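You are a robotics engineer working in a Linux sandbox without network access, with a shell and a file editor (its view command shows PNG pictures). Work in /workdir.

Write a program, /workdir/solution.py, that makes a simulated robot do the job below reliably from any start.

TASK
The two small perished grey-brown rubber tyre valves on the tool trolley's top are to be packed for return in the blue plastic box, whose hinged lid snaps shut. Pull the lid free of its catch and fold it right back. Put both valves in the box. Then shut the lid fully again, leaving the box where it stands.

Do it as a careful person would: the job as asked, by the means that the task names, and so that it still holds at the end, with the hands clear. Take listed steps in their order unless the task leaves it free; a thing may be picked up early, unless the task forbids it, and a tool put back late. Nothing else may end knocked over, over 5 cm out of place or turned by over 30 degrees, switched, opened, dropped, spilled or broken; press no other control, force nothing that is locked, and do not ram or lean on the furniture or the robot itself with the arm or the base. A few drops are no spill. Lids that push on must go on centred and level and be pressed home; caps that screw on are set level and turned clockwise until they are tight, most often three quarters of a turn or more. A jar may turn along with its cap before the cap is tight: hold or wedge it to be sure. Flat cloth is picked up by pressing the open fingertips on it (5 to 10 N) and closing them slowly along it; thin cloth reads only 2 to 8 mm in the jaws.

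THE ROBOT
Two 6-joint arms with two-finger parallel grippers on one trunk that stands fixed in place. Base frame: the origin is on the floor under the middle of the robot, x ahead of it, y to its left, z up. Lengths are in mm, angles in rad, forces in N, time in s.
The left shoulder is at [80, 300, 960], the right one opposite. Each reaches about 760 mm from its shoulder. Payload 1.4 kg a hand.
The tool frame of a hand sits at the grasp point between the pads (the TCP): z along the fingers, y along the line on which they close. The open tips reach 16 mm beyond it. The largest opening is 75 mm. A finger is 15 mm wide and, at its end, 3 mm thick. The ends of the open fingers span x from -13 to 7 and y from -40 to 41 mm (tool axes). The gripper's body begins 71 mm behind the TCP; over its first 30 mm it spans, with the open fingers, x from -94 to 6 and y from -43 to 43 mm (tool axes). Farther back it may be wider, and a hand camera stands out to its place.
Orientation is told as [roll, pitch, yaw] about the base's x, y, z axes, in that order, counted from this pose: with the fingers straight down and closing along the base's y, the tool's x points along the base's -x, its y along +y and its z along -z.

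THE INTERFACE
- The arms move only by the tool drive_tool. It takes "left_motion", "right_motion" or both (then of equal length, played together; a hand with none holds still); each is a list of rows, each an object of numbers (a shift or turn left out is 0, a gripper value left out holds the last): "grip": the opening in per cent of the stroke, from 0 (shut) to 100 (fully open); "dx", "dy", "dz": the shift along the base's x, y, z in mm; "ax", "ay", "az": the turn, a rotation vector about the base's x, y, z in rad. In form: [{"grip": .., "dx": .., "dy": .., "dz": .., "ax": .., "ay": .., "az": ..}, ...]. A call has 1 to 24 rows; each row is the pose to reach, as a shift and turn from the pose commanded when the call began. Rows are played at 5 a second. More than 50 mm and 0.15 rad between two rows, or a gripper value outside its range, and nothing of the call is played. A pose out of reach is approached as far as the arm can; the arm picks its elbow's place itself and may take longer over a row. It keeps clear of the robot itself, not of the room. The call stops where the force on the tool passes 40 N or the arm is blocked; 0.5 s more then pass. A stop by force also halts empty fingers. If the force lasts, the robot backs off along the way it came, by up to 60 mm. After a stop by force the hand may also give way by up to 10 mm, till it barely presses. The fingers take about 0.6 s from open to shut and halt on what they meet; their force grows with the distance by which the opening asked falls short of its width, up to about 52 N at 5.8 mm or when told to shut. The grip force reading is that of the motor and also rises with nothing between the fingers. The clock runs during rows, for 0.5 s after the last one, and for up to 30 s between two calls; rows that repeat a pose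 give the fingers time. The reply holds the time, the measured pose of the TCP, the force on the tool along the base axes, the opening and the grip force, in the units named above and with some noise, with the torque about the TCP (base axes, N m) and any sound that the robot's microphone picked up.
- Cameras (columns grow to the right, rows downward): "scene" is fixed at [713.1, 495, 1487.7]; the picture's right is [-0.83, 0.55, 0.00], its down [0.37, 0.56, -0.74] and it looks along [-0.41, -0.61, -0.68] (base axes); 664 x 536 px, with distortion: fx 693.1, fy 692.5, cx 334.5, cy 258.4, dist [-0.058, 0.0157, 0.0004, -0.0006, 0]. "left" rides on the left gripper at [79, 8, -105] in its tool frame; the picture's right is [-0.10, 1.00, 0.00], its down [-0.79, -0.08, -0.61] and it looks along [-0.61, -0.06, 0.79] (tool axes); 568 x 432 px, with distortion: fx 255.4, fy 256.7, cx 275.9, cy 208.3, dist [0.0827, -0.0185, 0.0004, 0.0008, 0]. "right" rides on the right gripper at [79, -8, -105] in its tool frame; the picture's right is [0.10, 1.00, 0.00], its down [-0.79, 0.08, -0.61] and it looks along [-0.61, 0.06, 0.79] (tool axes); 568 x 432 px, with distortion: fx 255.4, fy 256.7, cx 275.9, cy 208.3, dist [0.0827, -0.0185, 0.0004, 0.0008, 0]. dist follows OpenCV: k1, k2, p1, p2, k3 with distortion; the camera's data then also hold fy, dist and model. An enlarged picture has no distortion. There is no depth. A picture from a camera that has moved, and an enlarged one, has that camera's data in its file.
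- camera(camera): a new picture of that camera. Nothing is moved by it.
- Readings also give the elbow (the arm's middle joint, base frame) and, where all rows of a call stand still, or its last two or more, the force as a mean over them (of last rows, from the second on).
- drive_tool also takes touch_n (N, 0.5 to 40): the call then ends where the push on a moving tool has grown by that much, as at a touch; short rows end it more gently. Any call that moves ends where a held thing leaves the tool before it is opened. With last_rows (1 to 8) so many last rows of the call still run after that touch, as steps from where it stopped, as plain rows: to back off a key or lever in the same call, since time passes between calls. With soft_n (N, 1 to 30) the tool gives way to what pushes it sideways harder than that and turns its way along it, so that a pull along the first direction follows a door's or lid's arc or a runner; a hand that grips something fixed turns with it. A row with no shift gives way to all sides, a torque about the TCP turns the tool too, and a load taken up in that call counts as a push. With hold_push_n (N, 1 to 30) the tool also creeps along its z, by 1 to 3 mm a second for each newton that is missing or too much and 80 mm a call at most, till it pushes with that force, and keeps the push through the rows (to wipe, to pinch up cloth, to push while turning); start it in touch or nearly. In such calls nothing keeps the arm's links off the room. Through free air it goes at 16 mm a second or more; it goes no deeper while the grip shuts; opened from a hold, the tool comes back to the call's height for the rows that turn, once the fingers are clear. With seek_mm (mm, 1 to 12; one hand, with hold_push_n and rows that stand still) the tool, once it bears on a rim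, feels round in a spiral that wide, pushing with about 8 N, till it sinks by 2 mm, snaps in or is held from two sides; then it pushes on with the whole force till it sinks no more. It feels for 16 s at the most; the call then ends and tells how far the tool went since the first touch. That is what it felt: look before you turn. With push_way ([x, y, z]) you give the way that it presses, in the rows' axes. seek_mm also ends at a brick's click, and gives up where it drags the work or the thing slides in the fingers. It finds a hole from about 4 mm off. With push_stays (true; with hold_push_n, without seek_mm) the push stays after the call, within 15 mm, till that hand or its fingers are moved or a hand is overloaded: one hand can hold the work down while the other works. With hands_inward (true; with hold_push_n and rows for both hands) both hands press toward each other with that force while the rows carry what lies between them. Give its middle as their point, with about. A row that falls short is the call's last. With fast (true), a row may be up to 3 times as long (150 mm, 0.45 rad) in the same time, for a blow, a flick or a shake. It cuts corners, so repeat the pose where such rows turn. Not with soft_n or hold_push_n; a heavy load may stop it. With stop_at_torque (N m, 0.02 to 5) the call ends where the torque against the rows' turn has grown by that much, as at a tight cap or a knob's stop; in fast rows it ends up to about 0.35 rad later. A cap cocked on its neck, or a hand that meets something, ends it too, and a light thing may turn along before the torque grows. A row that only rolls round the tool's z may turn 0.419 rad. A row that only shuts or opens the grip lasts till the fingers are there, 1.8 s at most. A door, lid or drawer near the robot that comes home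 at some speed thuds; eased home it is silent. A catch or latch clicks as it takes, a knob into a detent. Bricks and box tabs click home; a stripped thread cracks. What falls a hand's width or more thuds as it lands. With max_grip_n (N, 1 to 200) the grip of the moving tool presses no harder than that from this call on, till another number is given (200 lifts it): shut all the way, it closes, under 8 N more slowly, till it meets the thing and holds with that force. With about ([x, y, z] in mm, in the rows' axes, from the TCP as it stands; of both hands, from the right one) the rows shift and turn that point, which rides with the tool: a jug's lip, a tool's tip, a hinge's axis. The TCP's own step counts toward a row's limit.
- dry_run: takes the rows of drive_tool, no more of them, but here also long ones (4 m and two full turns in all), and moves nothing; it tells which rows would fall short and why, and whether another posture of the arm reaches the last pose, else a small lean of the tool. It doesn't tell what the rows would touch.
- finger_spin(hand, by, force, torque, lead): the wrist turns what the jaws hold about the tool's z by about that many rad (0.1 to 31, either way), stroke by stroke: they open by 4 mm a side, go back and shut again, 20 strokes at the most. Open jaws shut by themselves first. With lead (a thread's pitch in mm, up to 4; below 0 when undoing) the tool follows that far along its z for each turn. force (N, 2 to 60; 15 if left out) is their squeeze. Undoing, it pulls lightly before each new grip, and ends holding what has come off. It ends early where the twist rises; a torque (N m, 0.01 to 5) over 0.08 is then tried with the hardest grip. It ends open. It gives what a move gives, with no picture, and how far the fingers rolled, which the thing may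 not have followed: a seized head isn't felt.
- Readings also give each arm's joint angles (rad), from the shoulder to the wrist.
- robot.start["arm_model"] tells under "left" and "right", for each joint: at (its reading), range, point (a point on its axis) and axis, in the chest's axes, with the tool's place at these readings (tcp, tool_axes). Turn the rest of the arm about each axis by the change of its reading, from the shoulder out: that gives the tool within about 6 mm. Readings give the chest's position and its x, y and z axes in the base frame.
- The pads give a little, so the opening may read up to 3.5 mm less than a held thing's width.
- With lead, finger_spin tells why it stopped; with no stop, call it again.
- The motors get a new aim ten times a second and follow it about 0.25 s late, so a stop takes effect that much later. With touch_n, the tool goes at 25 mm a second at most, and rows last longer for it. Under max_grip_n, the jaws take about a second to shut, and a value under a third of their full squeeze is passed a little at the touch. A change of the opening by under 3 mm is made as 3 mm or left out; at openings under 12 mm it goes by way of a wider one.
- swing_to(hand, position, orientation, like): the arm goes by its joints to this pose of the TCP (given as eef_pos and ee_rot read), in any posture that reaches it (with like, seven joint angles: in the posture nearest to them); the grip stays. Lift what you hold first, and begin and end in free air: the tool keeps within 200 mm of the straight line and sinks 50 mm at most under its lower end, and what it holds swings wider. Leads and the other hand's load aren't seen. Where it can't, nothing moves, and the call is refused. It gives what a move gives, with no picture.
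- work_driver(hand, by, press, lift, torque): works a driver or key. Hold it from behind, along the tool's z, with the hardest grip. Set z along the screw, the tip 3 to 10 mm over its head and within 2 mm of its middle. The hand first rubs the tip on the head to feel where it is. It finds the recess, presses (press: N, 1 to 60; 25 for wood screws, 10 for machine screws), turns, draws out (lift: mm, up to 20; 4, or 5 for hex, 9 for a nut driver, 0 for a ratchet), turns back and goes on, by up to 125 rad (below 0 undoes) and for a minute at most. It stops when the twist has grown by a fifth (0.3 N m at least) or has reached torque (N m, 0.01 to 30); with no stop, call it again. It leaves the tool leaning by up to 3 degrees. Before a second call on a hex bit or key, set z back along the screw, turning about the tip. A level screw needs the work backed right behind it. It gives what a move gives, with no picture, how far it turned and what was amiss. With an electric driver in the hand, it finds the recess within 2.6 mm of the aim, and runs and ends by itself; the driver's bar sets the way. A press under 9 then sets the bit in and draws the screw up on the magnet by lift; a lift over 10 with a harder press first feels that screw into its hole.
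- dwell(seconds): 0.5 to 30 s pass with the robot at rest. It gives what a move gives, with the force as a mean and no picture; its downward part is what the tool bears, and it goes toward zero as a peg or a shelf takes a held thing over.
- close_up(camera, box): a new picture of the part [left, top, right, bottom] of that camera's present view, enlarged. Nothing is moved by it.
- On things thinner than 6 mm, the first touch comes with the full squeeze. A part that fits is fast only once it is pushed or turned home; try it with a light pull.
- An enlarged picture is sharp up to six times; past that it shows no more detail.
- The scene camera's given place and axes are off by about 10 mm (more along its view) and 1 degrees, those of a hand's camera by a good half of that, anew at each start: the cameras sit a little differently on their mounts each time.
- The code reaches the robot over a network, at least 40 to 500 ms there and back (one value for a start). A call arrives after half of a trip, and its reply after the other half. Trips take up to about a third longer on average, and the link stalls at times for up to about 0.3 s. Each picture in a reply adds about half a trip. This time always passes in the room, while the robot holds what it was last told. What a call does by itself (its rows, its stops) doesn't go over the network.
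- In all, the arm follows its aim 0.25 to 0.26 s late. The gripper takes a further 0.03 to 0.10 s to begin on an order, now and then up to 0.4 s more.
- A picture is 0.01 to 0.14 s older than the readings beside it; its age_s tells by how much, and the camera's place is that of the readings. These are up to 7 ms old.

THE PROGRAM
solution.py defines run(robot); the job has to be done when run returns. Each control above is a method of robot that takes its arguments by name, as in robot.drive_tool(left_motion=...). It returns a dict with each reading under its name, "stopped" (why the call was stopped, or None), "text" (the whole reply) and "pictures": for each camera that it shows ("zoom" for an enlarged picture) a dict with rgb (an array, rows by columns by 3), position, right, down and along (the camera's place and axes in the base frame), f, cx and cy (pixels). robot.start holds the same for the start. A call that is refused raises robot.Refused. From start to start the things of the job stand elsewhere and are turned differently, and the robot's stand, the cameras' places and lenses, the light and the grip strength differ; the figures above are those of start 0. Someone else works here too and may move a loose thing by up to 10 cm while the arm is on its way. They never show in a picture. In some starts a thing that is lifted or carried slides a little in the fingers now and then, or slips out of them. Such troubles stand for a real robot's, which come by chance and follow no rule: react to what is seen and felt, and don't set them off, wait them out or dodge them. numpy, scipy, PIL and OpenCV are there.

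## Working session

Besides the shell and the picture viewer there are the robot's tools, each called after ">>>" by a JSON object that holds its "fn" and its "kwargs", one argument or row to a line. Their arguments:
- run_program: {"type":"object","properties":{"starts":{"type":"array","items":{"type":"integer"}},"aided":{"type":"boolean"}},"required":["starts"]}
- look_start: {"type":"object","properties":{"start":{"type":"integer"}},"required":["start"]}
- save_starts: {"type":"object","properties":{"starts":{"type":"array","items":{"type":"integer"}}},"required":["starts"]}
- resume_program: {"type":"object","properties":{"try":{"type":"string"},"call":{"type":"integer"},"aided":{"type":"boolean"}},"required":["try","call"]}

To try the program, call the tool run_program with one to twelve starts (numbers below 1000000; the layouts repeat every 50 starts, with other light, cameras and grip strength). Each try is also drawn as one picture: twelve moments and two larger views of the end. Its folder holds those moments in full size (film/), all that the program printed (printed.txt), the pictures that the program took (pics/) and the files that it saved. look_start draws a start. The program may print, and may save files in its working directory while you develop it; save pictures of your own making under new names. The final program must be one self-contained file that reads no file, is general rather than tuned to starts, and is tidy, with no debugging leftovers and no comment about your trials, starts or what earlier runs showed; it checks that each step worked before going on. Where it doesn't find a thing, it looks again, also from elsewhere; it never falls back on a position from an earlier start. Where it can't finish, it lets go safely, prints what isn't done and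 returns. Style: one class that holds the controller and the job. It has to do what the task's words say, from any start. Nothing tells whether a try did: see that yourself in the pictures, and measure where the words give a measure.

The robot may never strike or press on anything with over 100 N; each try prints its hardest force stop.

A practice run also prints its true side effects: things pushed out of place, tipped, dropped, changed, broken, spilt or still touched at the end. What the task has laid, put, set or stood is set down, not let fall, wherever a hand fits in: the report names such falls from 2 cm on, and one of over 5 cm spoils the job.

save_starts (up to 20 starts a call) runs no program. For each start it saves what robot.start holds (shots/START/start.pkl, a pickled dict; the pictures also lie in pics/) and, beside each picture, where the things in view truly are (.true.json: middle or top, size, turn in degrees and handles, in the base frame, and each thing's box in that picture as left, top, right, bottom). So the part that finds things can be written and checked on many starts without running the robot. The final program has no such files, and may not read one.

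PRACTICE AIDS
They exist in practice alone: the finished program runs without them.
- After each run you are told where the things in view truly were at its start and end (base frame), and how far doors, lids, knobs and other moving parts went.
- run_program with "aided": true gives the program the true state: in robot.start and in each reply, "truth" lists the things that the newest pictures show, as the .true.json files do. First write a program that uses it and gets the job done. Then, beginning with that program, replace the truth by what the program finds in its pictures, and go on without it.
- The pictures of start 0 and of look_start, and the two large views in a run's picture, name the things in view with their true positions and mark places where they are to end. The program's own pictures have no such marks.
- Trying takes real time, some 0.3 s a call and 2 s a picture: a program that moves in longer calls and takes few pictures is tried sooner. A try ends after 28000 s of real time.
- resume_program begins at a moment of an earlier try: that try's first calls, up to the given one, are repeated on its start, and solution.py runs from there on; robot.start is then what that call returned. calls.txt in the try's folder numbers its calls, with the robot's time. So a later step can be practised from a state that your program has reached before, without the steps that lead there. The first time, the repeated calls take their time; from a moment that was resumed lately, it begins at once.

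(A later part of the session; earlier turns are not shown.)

```bash
cd /workdir && cat src/50_lid.py src/70_job.py
```

```text
    # ------------------------------------------------------------------ the lid

    def peg(self, spot, x=-70.0, z=-4.0):
        """Pose of the left hand that stands on the mat behind the box as a stop for it."""
        T = self.within_reach(LEFT, pointing(apply(flat(spot), (x, 0, z)), spot[2], 18, 180, PEG_TIP), PEG_TIP)
        return shift(z=abs(T[2, 1]) * (PEG_GAP / 2 + 3)) @ T

    def pry(self, spot, x, z, tilt, gap=0.0):
        """Pose of the right hand that points at the box's front with one finger over the other,
        by their middle or, given their gap, by the tip of the lower one (if negative, the upper one)."""
        return pointing(apply(flat(spot), (x, 0, z)), spot[2] + 180, tilt, -90, TIP - (0, gap / 2, 0))

    def under_lid(self, spot, angle, gap=0.0):
        """Pose of the right hand on whose lower finger the lid rests at an angle."""
        depth = 43 + 26 * np.tan(np.radians(np.clip(angle, 8, 52) - 8))
        return pointing(apply(flat(spot) @ swing_of(angle), (42, 0, depth)), spot[2] + np.interp(angle, (25, 75), (180, 160)),
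                        np.interp(angle, (5, 15), (79, 84)), -90, TIP - (0, gap / 2, 0))

    def behind_lid(self, spot, angle):
        """Pose of the left hand whose shut fingers touch the lid's outside at an angle."""
        place = apply(flat(spot) @ swing_of(angle), (30, 0, 75))
        return self.within_reach(LEFT, pointing(place, spot[2], 38, 90))

    def before_seam(self, spot, back=0.0):
        return self.pry(spot, 95 + back, 45, 72)

    def can_work(self, spot, spare=0):
        """Whether both hands can get at a box that stands at this spot, if asked with room to spare."""
        tips, margin = apply(flat(spot), [(-77, -25, 0), (-77, 25, 0), (-90, 0, 0)]), 0.04 + 0.08 * spare
        poses = [(RIGHT, self.before_seam(spot, 12 * spare)), (RIGHT, self.pry(spot, 40, PRY_HEIGHT, 88)),
                 (RIGHT, self.under_lid(spot, 76, FORK_GAP)), (LEFT, self.peg(spot)), (LEFT, self.behind_lid(spot, 115))]
        return (abs(wrap(spot[2] + 112)) < 19 and norm(spot[:2] - self.arm[RIGHT]['points'][0][:2]) < 668 - 14 * spare
                and self.on_map(self.off_low, tips).min() > 12 + 10 * spare and abs(poses[3][1][2, 1]) < 0.4 - margin
                and all(self.room(apply(T, hand_points(0)[1]), box=False) > -4 and self.reaches(hand, T, margin)
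                        for hand, T in poses))

    def work_spot(self):
        """The nearest spot at which the box has room to be turned and the hands can open it."""
        now, places = self.state[BOX], GRID[::2, ::2].reshape(-1, 2)
        room = self.on_map(self.off_low, places)
        costs = norm(places - now[:2], axis=1) + 8 * np.maximum(128 - room, 0)
        for index in np.argsort(np.where(room > 80, costs, np.inf))[:min(400, (room > 80).sum())]:
            for facing in (-108, -116, -124):
                if self.can_work(np.r_[places[index], facing], spare=1):
                    return np.r_[places[index], facing]
        raise Failed('there is no room to open the box')

    def present_box(self):
        """Turns the box's tab toward the right hand, unless it is within reach as it stands."""
        if not self.can_work(self.state[BOX]):
            goal = self.work_spot()
            self.pivot = goal[:2]
            if not self.bring(goal, self.pivot, lambda spot: near(spot, goal, 10) or self.can_work(spot)):
                raise Failed('the box could not be turned within reach of the hands')

    def stand_peg(self):
        """Puts the left fingertips on the mat behind the box and the right ones before its front."""
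        for _ in range(3):
            self.present_box()
            spot = self.state[BOX].copy()
            if self.approach(spot, {LEFT: self.peg(spot, -96, 56), RIGHT: self.pry(spot, 98, 90, 55)}, {LEFT: PEG_GAP, RIGHT: 0}):
                break
        else:
            raise Failed('the hands could not be placed at the box')
        spot = self.state[BOX].copy()
        if not self.move(LEFT, self.peg(spot, -75.5, 10), stride=20, within=2):
            raise Failed('the left hand was stopped behind the box')
        self.press({LEFT: [(self.peg(spot, -68.5, -6), -force * UP) for force in np.linspace(0, PEG_LOAD, 6)]})
        self.jostled(3)
        self.stance, self.sidestep = self.tool(LEFT), 0.0

    def lift_peg(self):
        spot = self.state[BOX].copy()
        T, x = self.tool(LEFT), self.peg_tips(spot)[0]
        way = (4, 10), (12, 36), (22, 66), (32, 100), (42, 135), (52, 170), (62, 205), (70, 235)
        self.press({LEFT: [(T, -force * UP) for force in (12, 0)]
                    + [(self.peg(spot, x - back, up), np.zeros(3)) for back, up in way]})

    def seam(self, view):
        """The width of the dark gap between box and lid in a view of the box's front."""
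        heights, places = np.arange(28, 66, 0.25), np.arange(-72, -40, 4)
        points = apply(self.box(), block((69.4,), places, heights)).reshape(len(places), -1, 3)
        lines = self.sample(dict(view, hidden=np.zeros_like(view['hidden'])), points, view['rgb'][..., 2])
        lines = lines[np.isfinite(lines).all(1)]
        if len(lines) < 2:
            return 0.0
        walls = np.minimum(np.median(lines[:, :40], axis=1), np.median(lines[:, -32:], axis=1))
        return 0.25 * np.median((lines < 0.65 * walls[:, None]).sum(1))

    def face_seam(self):
        """Looks at the box's front from close by to find whether the lid is on its catch or off it;
        tells whether the box was seen there."""
        self.move(RIGHT, self.before_seam(self.state[BOX]), stride=20)
        view = self.picture(RIGHT)
        self.lid = AJAR if self.seam(view) > 4.5 else 0.0
        return self.explain(view, self.lid) > GOOD_FIT

    def tips(self, spot, gap=0.0):
        """Where the right fingertips are in the box frame: their middle or, given their gap, one of them."""
        return apply(inv(flat(spot)) @ self.tool(RIGHT), TIP - (0, gap / 2, 0))

    def peg_tips(self, spot):
        return apply(inv(flat(spot)) @ self.tool(LEFT), PEG_TIP)

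    def slipped_in(self, spot):
        """Whether the right fingertips are so near the peg that they must have got in under the lid."""
        return norm((self.tips(spot) - self.peg_tips(spot) - 41 * UP)[::2]) < 101

    def lean(self, spot, steps, gap=NIP_GAP):
        """Pushes the box against the peg with the right fingertips, in steps of (retreat, height of the
        upper one, tilt, force). The push aims at the hinge, where the peg bears; the peg is steered
        toward the box's middle, off which it tends to creep."""
        (front, side), (x, _, height) = flat(spot)[:3, :2].T, self.tips(spot, -NIP_GAP)
        astray = self.peg_tips(spot)[1]
        self.sidestep = np.clip(self.sidestep - 0.5 * (astray - np.clip(astray, -5, 5)), -35, 35)
        rows = {LEFT: [], RIGHT: []}
        for back, z, tilt, force in steps:
            slope = (min(height - gap / 3, z) - 45) / 143
            rows[RIGHT].append((self.pry(spot, x + back, z, tilt, -NIP_GAP), -force * (front + slope * UP)))
            rows[LEFT].append((shift(*self.sidestep * side) @ self.stance, (2 + 0.45 * force) * front - PEG_LOAD * UP))
        return self.press(rows, {RIGHT: gap}, rest=2) and not self.slipped_in(spot)

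    def spring_catch(self, push):
        """The box is too light to stay down when its tab is pulled. So it is pressed against the peg,
        a little tipped, for the lower finger to hold its wall while the upper one pulls the tab up.
        Tells whether this went through without a stop."""
        spot = self.state[BOX].copy()
        self.move(RIGHT, *[self.pry(spot, x, 37, 70, -NIP_GAP) for x in (90, 78)], stride=8, gap=NIP_GAP, within=1.5)
        under_tab = (73, 37), (69, 37), (65, 38), (62, 40), (59, 43), (56, 46)
        done = self.press({RIGHT: [(self.pry(spot, x, z, 71, -NIP_GAP), np.zeros(3)) for x, z in under_tab]})
        for step in (0, 44, 74, 3), (-2, 52, 78, 6), (-3, 66, 84, 7):
            done = done and self.lean(spot, [step])
        z, lack = PRY_HEIGHT + 10, 0.0
        for wanted in (6, 7, 18, push - 2, push):
            aim, force = z, min(wanted + lack, push + 4)
            done = done and self.lean(spot, [(0, aim, 90, force)])
            z += 0.5 * (PRY_HEIGHT - self.tips(spot, -NIP_GAP)[2])
            lack = np.clip(lack + 0.7 * (wanted - norm(self.now['right_wrist_force'])), 0, 6)
        done = done and self.lean(spot, [(0, aim - 4, 90, force)], PRY_GAP)
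        set_down = ((1, 74, 87, 22), (2, 67, 84, 14), (4, 60, 81, 8), (6, 54, 78, 5), (8, 49, 75, 3), (10, 45, 72, 2),
                    (12, 43, 70, 0))
        done = done and self.lean(spot, set_down, PRY_GAP)
        self.state[BOX][:2] += flat(spot)[:2, 0] * (self.peg_tips(spot)[0] + 68)
        self.jostled(6)
        self.draw_back()
        return done

    def draw_back(self):
        """Takes the right fingers off the box's front, or out from under the lid if they have slipped in."""
        spot = self.state[BOX].copy()
        x, _, z = self.tips(spot)
        if not self.slipped_in(spot):
            self.move(RIGHT, self.pry(spot, max(x, 60) + 16, max(z - 3, 39), 70), stride=8)
            return
        low, high = ((x, 62, 82), (60, 54, 80), (84, 53, 78)), ((x + 10, 110, 84), (x + 40, 145, 84), (100, 140, 70))
        self.move(RIGHT, *[self.pry(spot, *at) for at in (low if x > 0 else high)], stride=8, gap=0)

    def slip_under(self):
        """Slides the lower right finger into the gap under the lid; tells whether it is seen to be in."""
        bias = -1.0
        for height in (47.5, 45.5, 49.5, 43.5, 51.5):
            spot, z = self.state[BOX].copy(), height + bias
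            self.move(RIGHT, self.pry(spot, 84, z, 80, FORK_GAP), stride=10, gap=FORK_GAP)
            self.move(RIGHT, self.pry(spot, 75, z, 80, FORK_GAP), stride=4, within=1.2)
            self.press({RIGHT: [(self.pry(spot, x, z, 80, FORK_GAP), np.zeros(3)) for x in (71, 67, 63, 59, 55, 52)]})
            self.jostled(4)
            self.explain(self.picture(RIGHT), AJAR)
            x, _, reached = self.tips(self.state[BOX], FORK_GAP)
            if x < 60:
                return self.move(RIGHT, self.pry(self.state[BOX], 42, 54, 80, FORK_GAP), stride=5)
            bias = np.clip(z - reached, -3, 3)
        self.move(RIGHT, self.pry(self.state[BOX], 92, 50, 76, FORK_GAP), stride=10)
        return False

    def raise_lid(self):
        """Frees the lid of its catch and folds it back."""
        self.stand_peg()
        self.face_seam()
        for _ in range(0 if self.lid else 3):
            self.push = np.clip(self.push + (3 if self.spring_catch(self.push) else -1.5), 25, 33)
            if not self.face_seam() or self.lid:
                break
        under = self.lid and self.slip_under()
        self.lift_peg()
        if under:
            spot = self.state[BOX].copy()
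            self.move(RIGHT, *[self.under_lid(spot, angle, FORK_GAP) for angle in np.arange(10, 90, 4.3)])
            self.move(RIGHT, self.under_lid(spot, 60, FORK_GAP), self.pry(spot, 60, 160, 80, FORK_GAP))
        else:
            self.move(RIGHT, self.pry(self.state[BOX], 108, 56, 72), self.pry(self.state[BOX], 108, 100, 55), stride=12)
        self.jostled(12)

    def tip_lid_back(self):
        """Pushes a lid that stands about upright over to its stop."""
        spot = self.state[BOX].copy()
        poses = [self.within_reach(LEFT, pointing(apply(flat(spot), (x, 0, z)), spot[2] + 180, 0, -90))
                 for x, z in ((40, 230), (40, 145), (-85, 160), (-20, 230))]
        self.travel({LEFT: poses[0]}, {LEFT: 0})
        self.move(LEFT, *poses[1:], stride=14)
        self.jostled(8)

    def open_lid(self):
        for _ in range(3):
            if self.lid < 50:
                self.raise_lid()
                self.locate(LID_RESTS)
            if 50 < self.lid < WIDE_OPEN:
                self.tip_lid_back()
                self.locate(LID_RESTS)
            if self.lid == WIDE_OPEN:
                return
        raise Failed('the lid could not be opened')

    def lower_lid(self):
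        """Tips the lid forward with the left hand and lets it down on the right hand's fingers."""
        spot = self.state[BOX].copy()
        cushioned = self.reaches(RIGHT, self.before_seam(spot), 0.02, -10) and self.reaches(RIGHT, self.under_lid(spot, 52), 0.02)
        targets = {LEFT: shift(z=110) @ self.behind_lid(spot, 122)}
        if cushioned:
            self.travel(targets, {LEFT: 0})
            targets[RIGHT] = self.pry(spot, 50, 160, 80)
        if not self.approach(spot, targets, {LEFT: 0, RIGHT: 0}):
            return
        spot = self.state[BOX].copy()
        if cushioned:
            self.move(RIGHT, self.under_lid(spot, 52))
        self.move(LEFT, *[self.behind_lid(spot, angle) for angle in (118, 111, 104, 97, 90, 84, 78, 73, 68, 64, 60, 57)],
                  shift(z=30) @ self.behind_lid(spot, 75), shift(z=90) @ self.behind_lid(spot, 75), stride=20)
        if cushioned:
            self.move(RIGHT, *[self.under_lid(spot, angle) for angle in (44, 36, 28, 20, 14, 9, 6)], self.pry(spot, 60, 53, 78),
                      self.pry(spot, 80, 52, 78), self.pry(spot, 92, 55, 74), self.pry(spot, 98, 90, 55), stride=12)
        self.jostled(8)

    def thumb(self, height):
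        """Pose of the left hand whose shut fingers point down at the lid, near its front."""
        place = apply(self.box(), (46, 0, height))
        return self.within_reach(LEFT, pointing(place, heading(place - self.arm[LEFT]['points'][0]), 0))

    def press_lid(self):
        """Presses the lid down ever harder until its catch is heard; tells whether it was."""
        self.travel({LEFT: self.thumb(125)}, {LEFT: 0})
        self.move(LEFT, self.thumb(82), stride=12)
        for force in (8, 16, 24, 30, 35):
            pressed = self.press({LEFT: [(self.thumb(72), -share * force * UP) for share in (0.8, 1)]})
            clicked = 'click' in self.now['text']
            if clicked or not pressed:
                break
        self.press({LEFT: [(self.thumb(height), -lighter * UP) for height, lighter in ((72, 4), (85, 0), (105, 0), (135, 0))]})
        self.jostled(4)
        return clicked

    def close_lid(self):
        """Lowers the lid and presses it home, until its seam is seen to be tight."""
        for _ in range(5):
            if self.lid > 50:
                self.lower_lid()
            elif self.lid:
                if not self.reaches(RIGHT, self.before_seam(self.state[BOX]), 0.02, -10):
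                    self.present_box()
                self.press_lid()
                self.travel({LEFT: self.thumb(220), RIGHT: self.pry(self.state[BOX], 98, 90, 55)}, {RIGHT: 0})
                if self.glance(LEFT, RIGHT) and self.face_seam() and not self.lid:
                    return
            else:
                return
            self.locate(LID_RESTS)
            self.lid = self.lid or AJAR
        raise Failed('it is not seen to be on its catch')

    # ------------------------------------------------------------------ the job

    def put_back(self):
        """Slides the box back to where it stood, if the work has moved it."""
        for tolerance in (14, 18, 25, 32) if self.touched else ():
            home = self.home()
            if near(self.state[BOX], home, tolerance):
                return
            if tolerance == 32 or self.lid > AJAR:
                raise Failed(f'it is {norm(self.state[BOX][:2] - home[:2]):.0f} mm and '
                             f'{abs(wrap(self.state[BOX][2] - home[2])):.0f} degrees off')
            self.bring(home, home[:2] if self.pivot is None else self.pivot, lambda spot: near(spot, home, 12))

    def let_go(self):
        """Sets down what is held and takes the hands off the things."""
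        if self.holding():
            T = self.tool(RIGHT)
            self.release(shift(z=MAT + FLOOR - apply(T, self.held)[:, 2].min()) @ T)
        for hand in (RIGHT, LEFT):
            T = self.tool(hand)
            if T[2, 3] < MAT + TALL:
                self.move(hand, T @ shift(z=-30), shift(z=100) @ T @ shift(z=-30))

    def attempt(self, what, *steps):
        try:
            for step in steps:
                step()
            return True
        except (Failed, self.robot.Refused) as reason:
            print(f'Not done: {what} ({reason}).')
            self.aim = {hand: self.reading(hand) for hand in self.arm}
            self.let_go()
            return False

    def work(self):
        if self.attempt('the whole job', self.wake, self.survey):
            if self.attempt('opening the lid and packing the valves', self.open_lid):
                self.attempt('packing both valves', self.pack_valves)
            self.attempt('shutting the lid', self.close_lid)
            self.attempt('leaving the box where it stood', self.put_back)
        self.park(LEFT, RIGHT)


def run(robot):
    ValvePacker(robot).work()
```

```bash
cd /workdir && cat src/20_sight.py src/30_survey.py
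```

```text
    # ------------------------------------------------------------------ pictures

    def picture(self, hand):
        place, foot = self.reading(hand)[:3, 3], np.arange(6, 9) + ARM[hand].start
        self.spread[foot, foot] += (STRAY * norm(place - self.seen_from[hand])) ** 2
        self.seen_from[hand] = place
        return self.view_from(hand, self.robot.camera(camera=hand)['pictures'][hand])

    def view_from(self, hand, shot):
        axes = Rotation.from_matrix(np.c_[shot['right'], shot['down'], shot['along']]).as_matrix()
        lens = np.array([[shot['f'], 0, shot['cx']], [0, shot.get('fy', shot['f']), shot['cy']], [0, 0, 1]])
        view = dict(hand=hand, rgb=shot['rgb'], K=lens, dist=np.array(shot.get('dist', np.zeros(5)), float),
                    joints=self.joints(hand), mount=inv(self.reading(hand)) @ pose(axes, shot['position']))
        own = hand_parts(self.gap(hand))[:2] + [block((-94, 9), (-60, 60), (-90, -56))]
        parts = [apply(self.tool(hand), part) for part in own]
        for part in hand_parts(self.gap(OTHER[hand])):
            part = apply(self.tool(OTHER[hand]), part)
            if apply(inv(self.eye(view)), part)[:, 2].min() > 20:
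                parts.append(part)
        view['hidden'] = ndimage.distance_transform_edt(~self.cover(view, parts)) < 0.05 * shot['f']
        return view

    def eye(self, view, state=None):
        state = self.state if state is None else state
        hand = view['hand']
        return self.chain(hand, view['joints'], state)[0] @ nudge(state[ARM[hand]][9:]) @ view['mount']

    @staticmethod
    def through_lens(view, local):
        plane = local[..., :2] / np.maximum(local[..., 2:], 5)
        k1, k2, _, _, k3 = view['dist']
        square = np.minimum((plane ** 2).sum(-1, keepdims=True), 2.0)
        plane = plane * (1 + k1 * square + k2 * square ** 2 + k3 * square ** 3)
        return plane * np.diag(view['K'])[:2] + view['K'][:2, 2]

    def project(self, view, points):
        return self.through_lens(view, apply(inv(self.eye(view)), np.reshape(points, (-1, 3))))

    def seat_camera(self, views):
        """Finds how a camera sits on its mount from the edges of the open fingers in its pictures."""
        view, best = views[0], np.zeros(3)
        edges = np.linspace(FINGER_EDGES[:, 0], FINGER_EDGES[:, 1], 12, axis=1)
        edges = apply(inv(view['mount']), np.vstack([edges, edges * [1, -1, 1]]))
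        for blur, step, count in ((2.0, 1.6, 9), (1.0, 0.3, 6)):
            shifts = best + step * block(*[range(-count, count + 1)] * 3) * (1, 1, 2)
            pixels = self.through_lens(view, edges + shifts[:, None, None])
            along = pixels[:, :, -1:] - pixels[:, :, :1]
            across = along[..., ::-1] * [1, -1] * blur / norm(along, axis=-1, keepdims=True)
            sides = [(pixels + sign * across).reshape(len(shifts), -1, 2).astype(np.float32) for sign in (1, -1)]
            contrast = 0
            for shot in views:
                colour = cv2.GaussianBlur(np.log(shot['rgb'].astype(np.float32) + 20), (0, 0), blur)
                one, other = (cv2.remap(colour, side, None, cv2.INTER_LINEAR) for side in sides)
                contrast += np.sqrt(norm(one - other, axis=2)).sum(1)
            best = shifts[contrast.argmax()]
        self.state[ARM[view['hand']]][9:12] = -view['mount'][:3, :3] @ best

    @staticmethod
    def unproject(view, pixels):
        return cv2.undistortPoints(np.asarray(pixels, float).reshape(-1, 1, 2), view['K'], view['dist'])[:, 0]

    def on_plane(self, view, pixels, height):
        """Where the rays of pixels meet a level plane at a height over the mat."""
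        plane, eye = self.unproject(view, pixels), self.eye(view)
        rays = np.c_[plane, np.ones(len(plane))] @ eye[:3, :3].T
        return eye[:3, 3] + rays * (MAT + height - eye[2, 3]) / np.minimum(rays[:, 2:], -0.02)

    def cover(self, view, parts):
        """The pixels that convex parts cover."""
        mask = np.zeros(view['rgb'].shape[:2], np.uint8)
        for part in parts:
            cv2.fillConvexPoly(mask, cv2.convexHull(self.project(view, part).clip(-9e3, 9e3).astype(np.int32)), 1)
        return mask > 0

    def sample(self, view, points, image):
        """An image's values at the pixels of points, NaN where these are not in view."""
        u, v = self.project(view, points).T
        seen = ndimage.map_coordinates(view['hidden'], [v, u], order=0, cval=True) == 0
        values = ndimage.map_coordinates(image.astype(np.float32), [v, u], order=1)
        return np.where(seen, values, np.nan).reshape(np.shape(points)[:-1])

    @staticmethod
    def blue(view, expected=True):
        """The pixels that have the blue found where the box is expected, those that may be a sheen
        on it, and how blue each pixel is."""
        red, green, blue = cv2.GaussianBlur(view['rgb'].astype(np.float32), (0, 0), 0.7).transpose(2, 0, 1)
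        depth = (blue - red) / (blue + 1)
        bluish = (blue - red > 18) & (green > 0.3 * blue) & (green < 0.9 * blue)
        sure = bluish & (depth > 0.42) & expected
        if sure.sum() < 50:
            return sure, sure, blue
        mask = bluish & (depth > max(0.77 * np.median(depth[sure]), 0.36))
        mask |= (blue > min(1.12 * np.percentile(blue[sure], 70), 250)) & (blue - red > 25)
        sheen = (blue > 0.85 * np.median(blue[sure])) & (blue - red > 10)
        return ndimage.binary_opening(mask, np.ones((3, 3))), sheen, blue - 0.7 * red

    def box_edge(self, view, expected):
        """The blue patches that lie mostly on the expected pixels, and the points of their outline."""
        mask, sheen, strength = self.blue(view, expected)
        labels, _ = ndimage.label(mask & (ndimage.distance_transform_edt(~expected) < 45))
        sizes = np.bincount(labels.ravel())
        mask = ((np.bincount(labels.ravel(), expected.ravel()) > 0.3 * sizes) & (sizes > 30))[labels] & (labels > 0)
        mask |= sheen & hull_of(mask)
        mask = ndimage.binary_fill_holes(cv2.morphologyEx(mask.astype(np.uint8), cv2.MORPH_CLOSE, np.ones((5, 5))))
        clear = ndimage.binary_erosion(~view['hidden'], iterations=3)
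        points, across = [np.zeros((0, 2))], np.arange(-3, 3.01, 0.25)
        for contour in cv2.findContours(mask.astype(np.uint8), cv2.RETR_EXTERNAL, cv2.CHAIN_APPROX_NONE)[0]:
            pixels = contour[:, 0]
            smooth = ndimage.gaussian_filter1d(pixels.astype(float), 1.5, axis=0, mode='wrap')
            normals = (np.roll(smooth, -1, 0) - np.roll(smooth, 1, 0))[:, ::-1] * [1, -1]
            normals /= norm(normals, axis=1)[:, None] + 1e-9
            probes = smooth[:, None] + normals[:, None] * across[:, None]
            profile = ndimage.map_coordinates(strength, [probes[..., 1], probes[..., 0]], order=1, mode='nearest')
            weights = abs(np.gradient(profile, axis=1)) ** 3 + 1e-9
            exact = smooth + normals * (weights @ across / weights.sum(1))[:, None]
            points.append(exact[clear[pixels[:, 1], pixels[:, 0]]][::2])
        return mask, np.vstack(points)

    @staticmethod
    def match(edge, parts, box_to_camera):
        """For each outline point, the nearest place on the model's outline and the normal there."""
        best = np.full(len(edge), np.inf)
        places, normals = np.zeros((len(edge), 3)), np.zeros((len(edge), 2))
        for part in parts:
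            local = apply(box_to_camera, part)
            depth = np.maximum(local[:, 2], 5)
            plane = local[:, :2] / depth[:, None]
            a = cv2.convexHull(plane.astype(np.float32), returnPoints=False).ravel()
            b = np.roll(a, -1)
            sides = plane[b] - plane[a]
            outward = sides[:, ::-1] * [1, -1] / (norm(sides, axis=1)[:, None] + 1e-12)
            beyond = edge @ outward.T - (plane[a] * outward).sum(1)
            k, distance = beyond.argmax(1), beyond.max(1)
            t = (((edge - plane[a[k]]) * sides[k]).sum(1) / ((sides[k] ** 2).sum(1) + 1e-12)).clip(0, 1)
            t = t * depth[a[k]] / (t * depth[a[k]] + (1 - t) * depth[b[k]])
            nearer = distance < best
            best[nearer], normals[nearer] = distance[nearer], outward[k[nearer]]
            places[nearer] = (part[a[k]] + t[:, None] * (part[b[k]] - part[a[k]]))[nearer]
        return places, normals

    def fit(self, view, edge, model, spread, lid=0.0):
        """Finds the parameters with which model(parameters), the box's pose in the camera's frame,
        explains the outline points. spread is their covariance beforehand; returns them, their
        covariance after this view and each point's miss in pixels."""
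        edge, parts, focal = self.unproject(view, edge), box_parts(lid), view['K'][0, 0]
        x, prior = np.zeros(len(spread)), inv(spread)
        for scale in np.r_[np.geomspace(20, 0.6, 18), [0.6] * 8]:
            places, normals = self.match(edge, parts, model(x))

            def misses(parameters):
                local = apply(model(parameters), places)
                return ((edge - local[:, :2] / np.maximum(local[:, 2:], 5)) * normals).sum(1) * focal

            miss = misses(x)
            J = np.array([misses(x + step) - miss for step in 1e-4 * np.eye(len(x))]).T / 1e-4
            weights = 1 / (1 + (miss / scale) ** 2) / (3 * scale) ** 2
            information = J.T @ (J * weights[:, None]) + prior
            x = x - np.linalg.solve(information, J.T @ (weights * miss) + prior @ x)
        return x, inv(information), miss

    def explain(self, view, lid=0.0, learn=True):
        """Fits the box to a view from about where it is believed to be. Returns how well it fits,
        from 0 to 1; a good fit corrects the box's spot and the arms' errors."""
        def relative(state):
            return inv(self.eye(view, state)) @ flat(state[BOX])

        spread, view['close'] = self.spread, 0.0
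        mask, edge = self.box_edge(view, self.box_pixels(view, flat(self.state[BOX]), lid))
        if len(edge) < 40:
            return 0.0
        before = relative(self.state)
        slopes = np.array([nudge_of(relative(self.state + step) @ inv(before))
                           for step in 0.01 * np.eye(len(self.state))]).T / 0.01
        doubt = slopes @ spread @ slopes.T + np.diag(VIEW_DOUBT ** 2)
        step, doubt_left, miss = self.fit(view, edge, lambda x: nudge(x) @ before, doubt, lid)
        seen = nudge(step) @ before
        drawn, shown = self.box_pixels(view, self.eye(view) @ seen, lid), ~view['hidden']
        overlap = (drawn & mask & shown).sum() / max(((drawn | mask) & shown).sum(), 1)
        quality = overlap * (0.7 + 0.3 * (abs(miss) < 1.2).mean()) * (step @ inv(doubt) @ step < 60)
        if learn and quality > GOOD_FIT:
            gain = spread @ slopes.T @ inv(doubt)
            state = self.state + gain @ step
            explained = (slopes @ gain @ step)
            self.state = state + gain @ (nudge_of(nudge(explained) @ before @ inv(relative(state))))
            self.spread = spread - gain @ (doubt - doubt_left) @ gain.T
        view['close'] = (abs(miss) < 0.7).mean()
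        return quality

    def box_pixels(self, view, box, lid=0.0):
        return self.cover(view, [apply(box, part) for part in box_parts(lid)])

    # ------------------------------------------------------------------ the trolley's top

    def box(self):
        return flat(self.state[BOX])

    def against_mat(self, view, mat):
        """Holds a view against the colour at some points of the bare mat. Votes for each cell of the map,
        the more strongly the nearer it is: that another colour stands on it, that none does, that it is
        uneven in any way, and that it is not."""
        cells = np.dstack([GRID, np.full(GRID.shape[:2], MAT)])
        colour = np.log(cv2.GaussianBlur(view['rgb'].astype(np.float32), (0, 0), 1.0) + 12)
        blocked = view['hidden'] | (ndimage.distance_transform_edt(~self.box_pixels(view, self.box(), self.lid)) < 7)
        view, mat = dict(view, hidden=blocked), mat[self.sample(view, mat, blocked) == 0]
        if len(mat) < 10:
            return np.zeros((4, *GRID.shape[:2]))
        u, v = self.project(view, mat).round().astype(int).T
        colour -= np.median(colour[v, u], axis=0)
        light = colour.mean(2)
        odd = (light > 0.55) | (norm(colour - light[..., None], axis=2) > 0.14)
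        rough = self.sample(view, cells, odd | (light < -0.65) | (np.hypot(*np.gradient(light)) > 0.05))
        standing = self.sample(view, cells + FOOT * UP, ndimage.binary_closing(odd, iterations=2))
        return np.nan_to_num([standing, 1 - standing, rough, 1 - rough]) / norm(cells - self.eye(view)[:3, 3], axis=2) ** 4

    def bare_mat(self):
        return np.insert(GRID[self.off_low > 20], 2, MAT, axis=1)

    def chart(self, mat):
        """Maps the distances to flat things, the rim among them, and to the bottle, given points of the bare mat."""
        self.votes = sum(self.against_mat(view, mat) for view in self.views)
        uneven, even = self.votes[2:]
        beside = beside_box(apply(inv(self.box()), np.insert(GRID, 2, MAT, axis=2)))
        labels, _ = ndimage.label((uneven >= even) & (beside > 4) & ((uneven > 0) | (beside > 70)))
        specks = np.bincount(labels.ravel()) < 10
        labels, _ = ndimage.label(ndimage.binary_opening(specks[labels] | (labels == 0), iterations=2))
        free = labels == labels.flat[beside.argmin()]
        self.top = ndimage.binary_dilation(hull_of(ndimage.binary_opening(free, iterations=5)), iterations=7)
        self.off_low = ndimage.distance_transform_edt(free) * CELL
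        self.chart_bottle()

    def chart_bottle(self):
        """Takes the bottle to stand where a disc of its size is the most coloured, and the mat around it the least."""
        coloured, bare = self.votes[:2] / (self.votes[:2].sum(0) + 1e-30) * self.top
        radius = np.hypot(*np.mgrid[-11:12, -11:12]) * CELL
        disc, ring = radius < BOTTLE_RADIUS - 3, abs(radius - BOTTLE_RADIUS - 12) < 7
        filled, rimmed = ndimage.convolve(coloured, disc / disc.sum()), ndimage.convolve(bare, ring / ring.sum())
        best = np.argmax(1.5 * filled + rimmed * (filled > 0.6))
        if filled.flat[best] > 0.6:
            self.off_tall = norm(GRID - GRID.reshape(-1, 2)[best], axis=2) - BOTTLE_RADIUS

    @staticmethod
    def on_map(layer, points):
        cells = (points[..., :2] - GRID[0, 0]) / CELL
        return ndimage.map_coordinates(layer, np.moveaxis(cells, -1, 0), float, order=1, mode='nearest')

    def room(self, points, box=True, sink=0.0):
        """The least distance of points from the things on the mat and from the mat, taken as lower by sink."""
        height = points[:, 2] - MAT
        distances = [height + sink, np.maximum(self.on_map(self.off_low, points), height - LOW),
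                     np.maximum(self.on_map(self.off_tall, points), height - TALL)]
        if box and self.lid is not None:
            base = apply(inv(self.box()), points)
            cover, wall = apply(inv(swing_of(self.lid)), base), beside_box(base)
            distances += [np.maximum(abs(wall + 3) - 3 if self.lid > 90 else wall, height - BRIM),
                          np.maximum(beside_box(cover), abs(cover[:, 2] - 60) - 16)]
        return np.min(distances)

    def clearance(self, T, gap=0.0, box=True, sink=0.0):
        """The room around a hand at a pose; its fingers may sink toward the mat."""
        fingers, body = hand_points(gap)
        return min(self.room(apply(T, fingers), box, sink), self.room(apply(T, body), box))

    def elbow_room(self, hand, joints):
        """The room around the forearm and the motors of the wrist."""
        elbow, wrist, motor = self.chain(hand, joints, self.state)[1][2:5]
        return self.room(np.vstack([np.linspace(elbow, wrist, 8), motor]), box=False) - ARM_RADIUS

    def route_lack(self, hand, route, gap):
        """By how much a route of joint angles lacks room, of which it needs more the farther it is from its ends."""
        poses = np.array([self.chain(hand, joints, self.state)[0] for joints in route])
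        room = np.array([min(self.clearance(T, gap), self.elbow_room(hand, joints)) for T, joints in zip(poses, route)])
        wanted = [room[end] + 0.4 * norm(poses[:, :3, 3] - poses[end, :3, 3], axis=1) for end in (0, -1)]
        return max((np.min(wanted, axis=0).clip(max=40) - room).max() - 4, 0)

    def travel(self, targets, gaps=None):
        """Moves by the joints, with the arm raised on the way as far as the things require."""
        plans = {}
        for hand, T in targets.items():
            start, (end, _) = self.joints(hand), self.solve(hand, T, self.state, margin=0.03)
            gap, routes = max(self.gap(hand), (gaps or {}).get(hand, 0)), []
            for lift in (0, 0.12, 0.25, 0.4):
                up = np.array([0, -lift, 0, 0, 0, 0])
                corners = [start, start + up, end + up, end] if lift else [start, end]
                route = np.vstack([self.joint_line(hand, a, b) for a, b in zip(corners, corners[1:])])
                routes.append((round(self.route_lack(hand, [start, *route], gap) / 3), lift, route))
                if routes[-1][0] == 0:
                    break
            plans[hand] = [(joints, np.zeros(6)) for joints in min(routes, key=lambda option: option[:2])[2]]
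        return self.follow(plans, gaps, rest=1)

    def park(self, *hands):
        """Takes hands out of the way; from there the left camera watches the box."""
        poses = {LEFT: pointing((300, 380, 1010), -40, 28), RIGHT: pointing((260, -270, 1020), 10, 8)}
        return self.travel({hand: poses[hand] for hand in hands})

    # ------------------------------------------------------------------ finding the box

    def wake(self):
        """Lifts the hands clear of the trolley and finds how their cameras sit."""
        views = {hand: [self.view_from(hand, self.now['pictures'][hand])] for hand in self.arm}
        for roll in (0, 55):
            targets = {hand: pointing((320, side * 300, 1000), 0, 8, side * roll) for hand, side in ((LEFT, 1), (RIGHT, -1))}
            self.follow({hand: self.plan(hand, self.line(self.tool(hand), T)) for hand, T in targets.items()},
                        {LEFT: 75, RIGHT: 75}, rest=1)
            for hand in self.arm:
                views[hand].append(self.picture(hand))
        for hand in self.arm:
            self.seat_camera(views[hand])

    def look(self, hand, target, distance=340.0, roll=0.0, tilt=0):
        """Takes a picture of a place from as steeply above as the arm allows."""
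        bearing = heading(np.subtract(target, self.arm[hand]['points'][0]))
        point = np.array([79, 0, -105]) + distance * np.array([-0.34, 0, 0.94])
        for tilt in range(tilt, 76, 4):
            T = pointing(target, bearing, tilt, roll, point)
            if self.clearance(T) > (45 if self.lid is not None else 130) and self.reaches(hand, T, 0.08, 30):
                self.travel({hand: T}, {hand: 0})
                break
        return self.picture(hand)

    def patch(self, view, mask):
        """Middle, heading and sides of the rectangle around some pixels, laid at the height of the shut lid."""
        middle, sides, angle = cv2.minAreaRect(self.on_plane(view, np.argwhere(mask)[::5, ::-1], 60)[:, :2].astype(np.float32))
        return np.array([*middle, angle + 90 * (sides[0] > sides[1]), *sorted(sides)])

    def blue_patches(self, view, lid=0.0):
        """The blue patches that could be the box or a part of it."""
        size, more = np.array(view['hidden'].shape), 200 * (lid > AJAR)
        places = self.on_plane(view, np.argwhere(np.ones(size))[:, ::-1], 60).reshape(*size, 3)[..., :2]
        in_reach = (abs(places - (540, 50)) < (260 + more, 420 + more)).all(2) & ~view['hidden']
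        labels, _ = ndimage.label(ndimage.binary_opening(self.blue(view, in_reach)[0] & in_reach, np.ones((7, 7))))
        patches = [self.patch(view, labels == label) for label in np.argsort(-np.bincount(labels.ravel())[1:])[:3] + 1]
        return [patch for patch in patches if 45 < patch[3] and patch[4] < 400 + more]

    def suppose(self, spot, doubt):
        """Takes the box to be at a spot, whatever was known of it before."""
        self.state[BOX] = spot
        self.spread[BOX], self.spread[:, BOX] = 0, 0
        self.spread[BOX, BOX] = np.diag(np.square(doubt))

    def recognise(self, view, lid=0.0, facing=None):
        """Tries the box on each blue patch of a view, facing about a given way or else along the patch;
        keeps the best fit if it is a good one."""
        kept, trials = (self.state.copy(), self.spread.copy()), []
        for patch in self.blue_patches(view, lid):
            for guess in patch[2] + np.array([0, 90]) if facing is None else facing + np.array([0, -30, 30]):
                self.state, self.spread = kept[0].copy(), kept[1].copy()
                spot = np.r_[patch[:2], guess]
                for _ in range(3):
                    drawn = self.box_pixels(view, flat(spot), lid) & ~view['hidden']
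                    if drawn.any():
                        spot[:2] += np.clip(patch[:2] - self.patch(view, drawn)[:2], -70, 70)
                self.suppose(spot, (50, 50, 20))
                trials.append((self.explain(view, lid), self.state, self.spread))
        quality, *best = max(trials, key=lambda trial: trial[0], default=(0,))
        self.state, self.spread = best if quality > GOOD_FIT else kept
        return quality > GOOD_FIT

    def search_box(self):
        for hand, place in ((LEFT, (480, 170)), (LEFT, (480, 20)), (LEFT, (620, 230)), (RIGHT, (420, -100))):
            self.park(OTHER[hand])
            view = self.look(hand, (*place, MAT + 40), 400)
            if self.recognise(view):
                return view
            for patch in self.blue_patches(view):
                view = self.look(hand, (*patch[:2], MAT + 40), 380)
                if self.recognise(view):
                    return view
        raise Failed('the blue box was not found')

    def face_front(self):
        """Fits all views with either long side as the front and keeps the better; returns its lead."""
        kept, trials = (self.state, self.spread), []
        for flip in (0, 180):
            self.state, self.spread = kept[0].copy(), kept[1].copy()
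            self.suppose(kept[0][BOX] + (0, 0, flip), (15, 15, 6))
            for view in self.views:
                self.explain(view)
            trials.append((sum(view['close'] for view in self.views), self.state, self.spread))
        trials.sort(key=lambda trial: trial[0])
        _, self.state, self.spread = trials[1]
        return trials[1][0] - trials[0][0]

    def survey(self):
        """Finds the box, which way it faces and what else is on the trolley, and calibrates the arms on it."""
        self.lid, self.views = None, []
        self.views.append(self.search_box())
        self.lid, middle = 0.0, apply(self.box(), (0, 0, 40))
        self.park(RIGHT)
        self.views += [self.look(LEFT, middle, 340, roll) for roll in (-95, -45, 20, 80)]
        for roll, tilt in ((45, 28), (-45, 28), (-95, 28), (95, 28), (None, None)):
            before = self.state, self.spread
            if self.face_front() > 0.3 or roll is None:
                break
            self.state, self.spread = before
            self.views.append(self.look(LEFT, middle, 300, roll, tilt))
        self.views += [self.look(LEFT, (480, -130, MAT), 450, roll) for roll in (0, -60)]
        self.chart(apply(self.box(), np.vstack([outline(-width, 0, 12) for width in (15, 30, 45, 60)])))
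        self.chart(self.bare_mat())
        self.park(LEFT)
        for roll in (-70, 0, 50):
            self.views.append(self.look(RIGHT, middle, 340, roll))
            self.explain(self.views[-1])
        self.views.append(self.look(RIGHT, (*GRID[self.top].mean(0) - (50, 190), MAT), 380, -50))
        self.chart(self.bare_mat())
        self.locate()

    def glance(self, *hands):
        """Takes pictures from where the hands are; tells whether the box is seen about where it should be."""
        return any([self.explain(self.picture(hand), self.lid) > GOOD_FIT for hand in hands])

    def lid_seen(self, view, angles):
        """Takes the lid to be at the one of some angles that fits a view best; tells whether any fits."""
        fits = [(self.explain(view, angle, learn=False) > GOOD_FIT) * (1 + view['close']) for angle in angles]
        if max(fits):
            self.lid = angles[np.argmax(fits)]
            self.explain(view, self.lid)
        return max(fits) > 0

    def jostled(self, doubt):
        """Allows for the box to have been pushed by about a distance."""
        self.spread[BOX, BOX] += np.diag([doubt, doubt, doubt / 3]) ** 2

    def locate(self, angles=None):
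        """Finds the box again after it may have moved, and at which of some angles its lid is."""
        angles = angles or (self.lid,)
        self.lid = WIDE_OPEN if WIDE_OPEN in angles else self.lid
        for hand, roll in ((LEFT, 0), (LEFT, -70), (RIGHT, 0), (LEFT, 60)):
            self.park(OTHER[hand])
            view = self.look(hand, apply(self.box(), (0, 0, 40)), 380, roll)
            if self.lid_seen(view, angles) or (
                    any(self.recognise(view, angle, self.state[BOX][2]) for angle in angles) and self.lid_seen(view, angles)):
                if not self.touched:
                    self.outset = view, self.state.copy(), self.spread.copy()
                return view
        raise Failed('the box is no longer to be seen')

    def approach(self, spot, targets, gaps):
        """Brings the hands to poses near the box; tells whether it still stands at the spot that they are meant for."""
        self.travel(targets, gaps)
        if not (self.glance(LEFT, RIGHT) and near(self.state[BOX], spot, 14)):
            self.locate()
            if not near(self.state[BOX], spot, 14):
                return False
            self.travel(targets, gaps)
            self.glance(LEFT, RIGHT)
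        self.touched = True
        return True

    def home(self):
        """Where the box stood at the outset. What is believed of the arms has drifted since then; a
        view from the same pose as then, read with both beliefs, tells by how much."""
        first, state, spread = self.outset
        hand = first['hand']
        self.park(OTHER[hand])
        self.travel({hand: self.chain(hand, first['joints'], self.state)[0]}, {hand: 0})
        view = self.picture(hand)
        if self.explain(view, self.lid) < GOOD_FIT:
            view = self.locate()
        kept, (self.state, self.spread) = (self.state, self.spread), (state.copy(), spread.copy())
        self.suppose(kept[0][BOX], (30, 30, 8))
        self.explain(view, self.lid)
        drift = kept[0][BOX] - self.state[BOX]
        self.state, self.spread = kept
        return state[BOX] + drift
```

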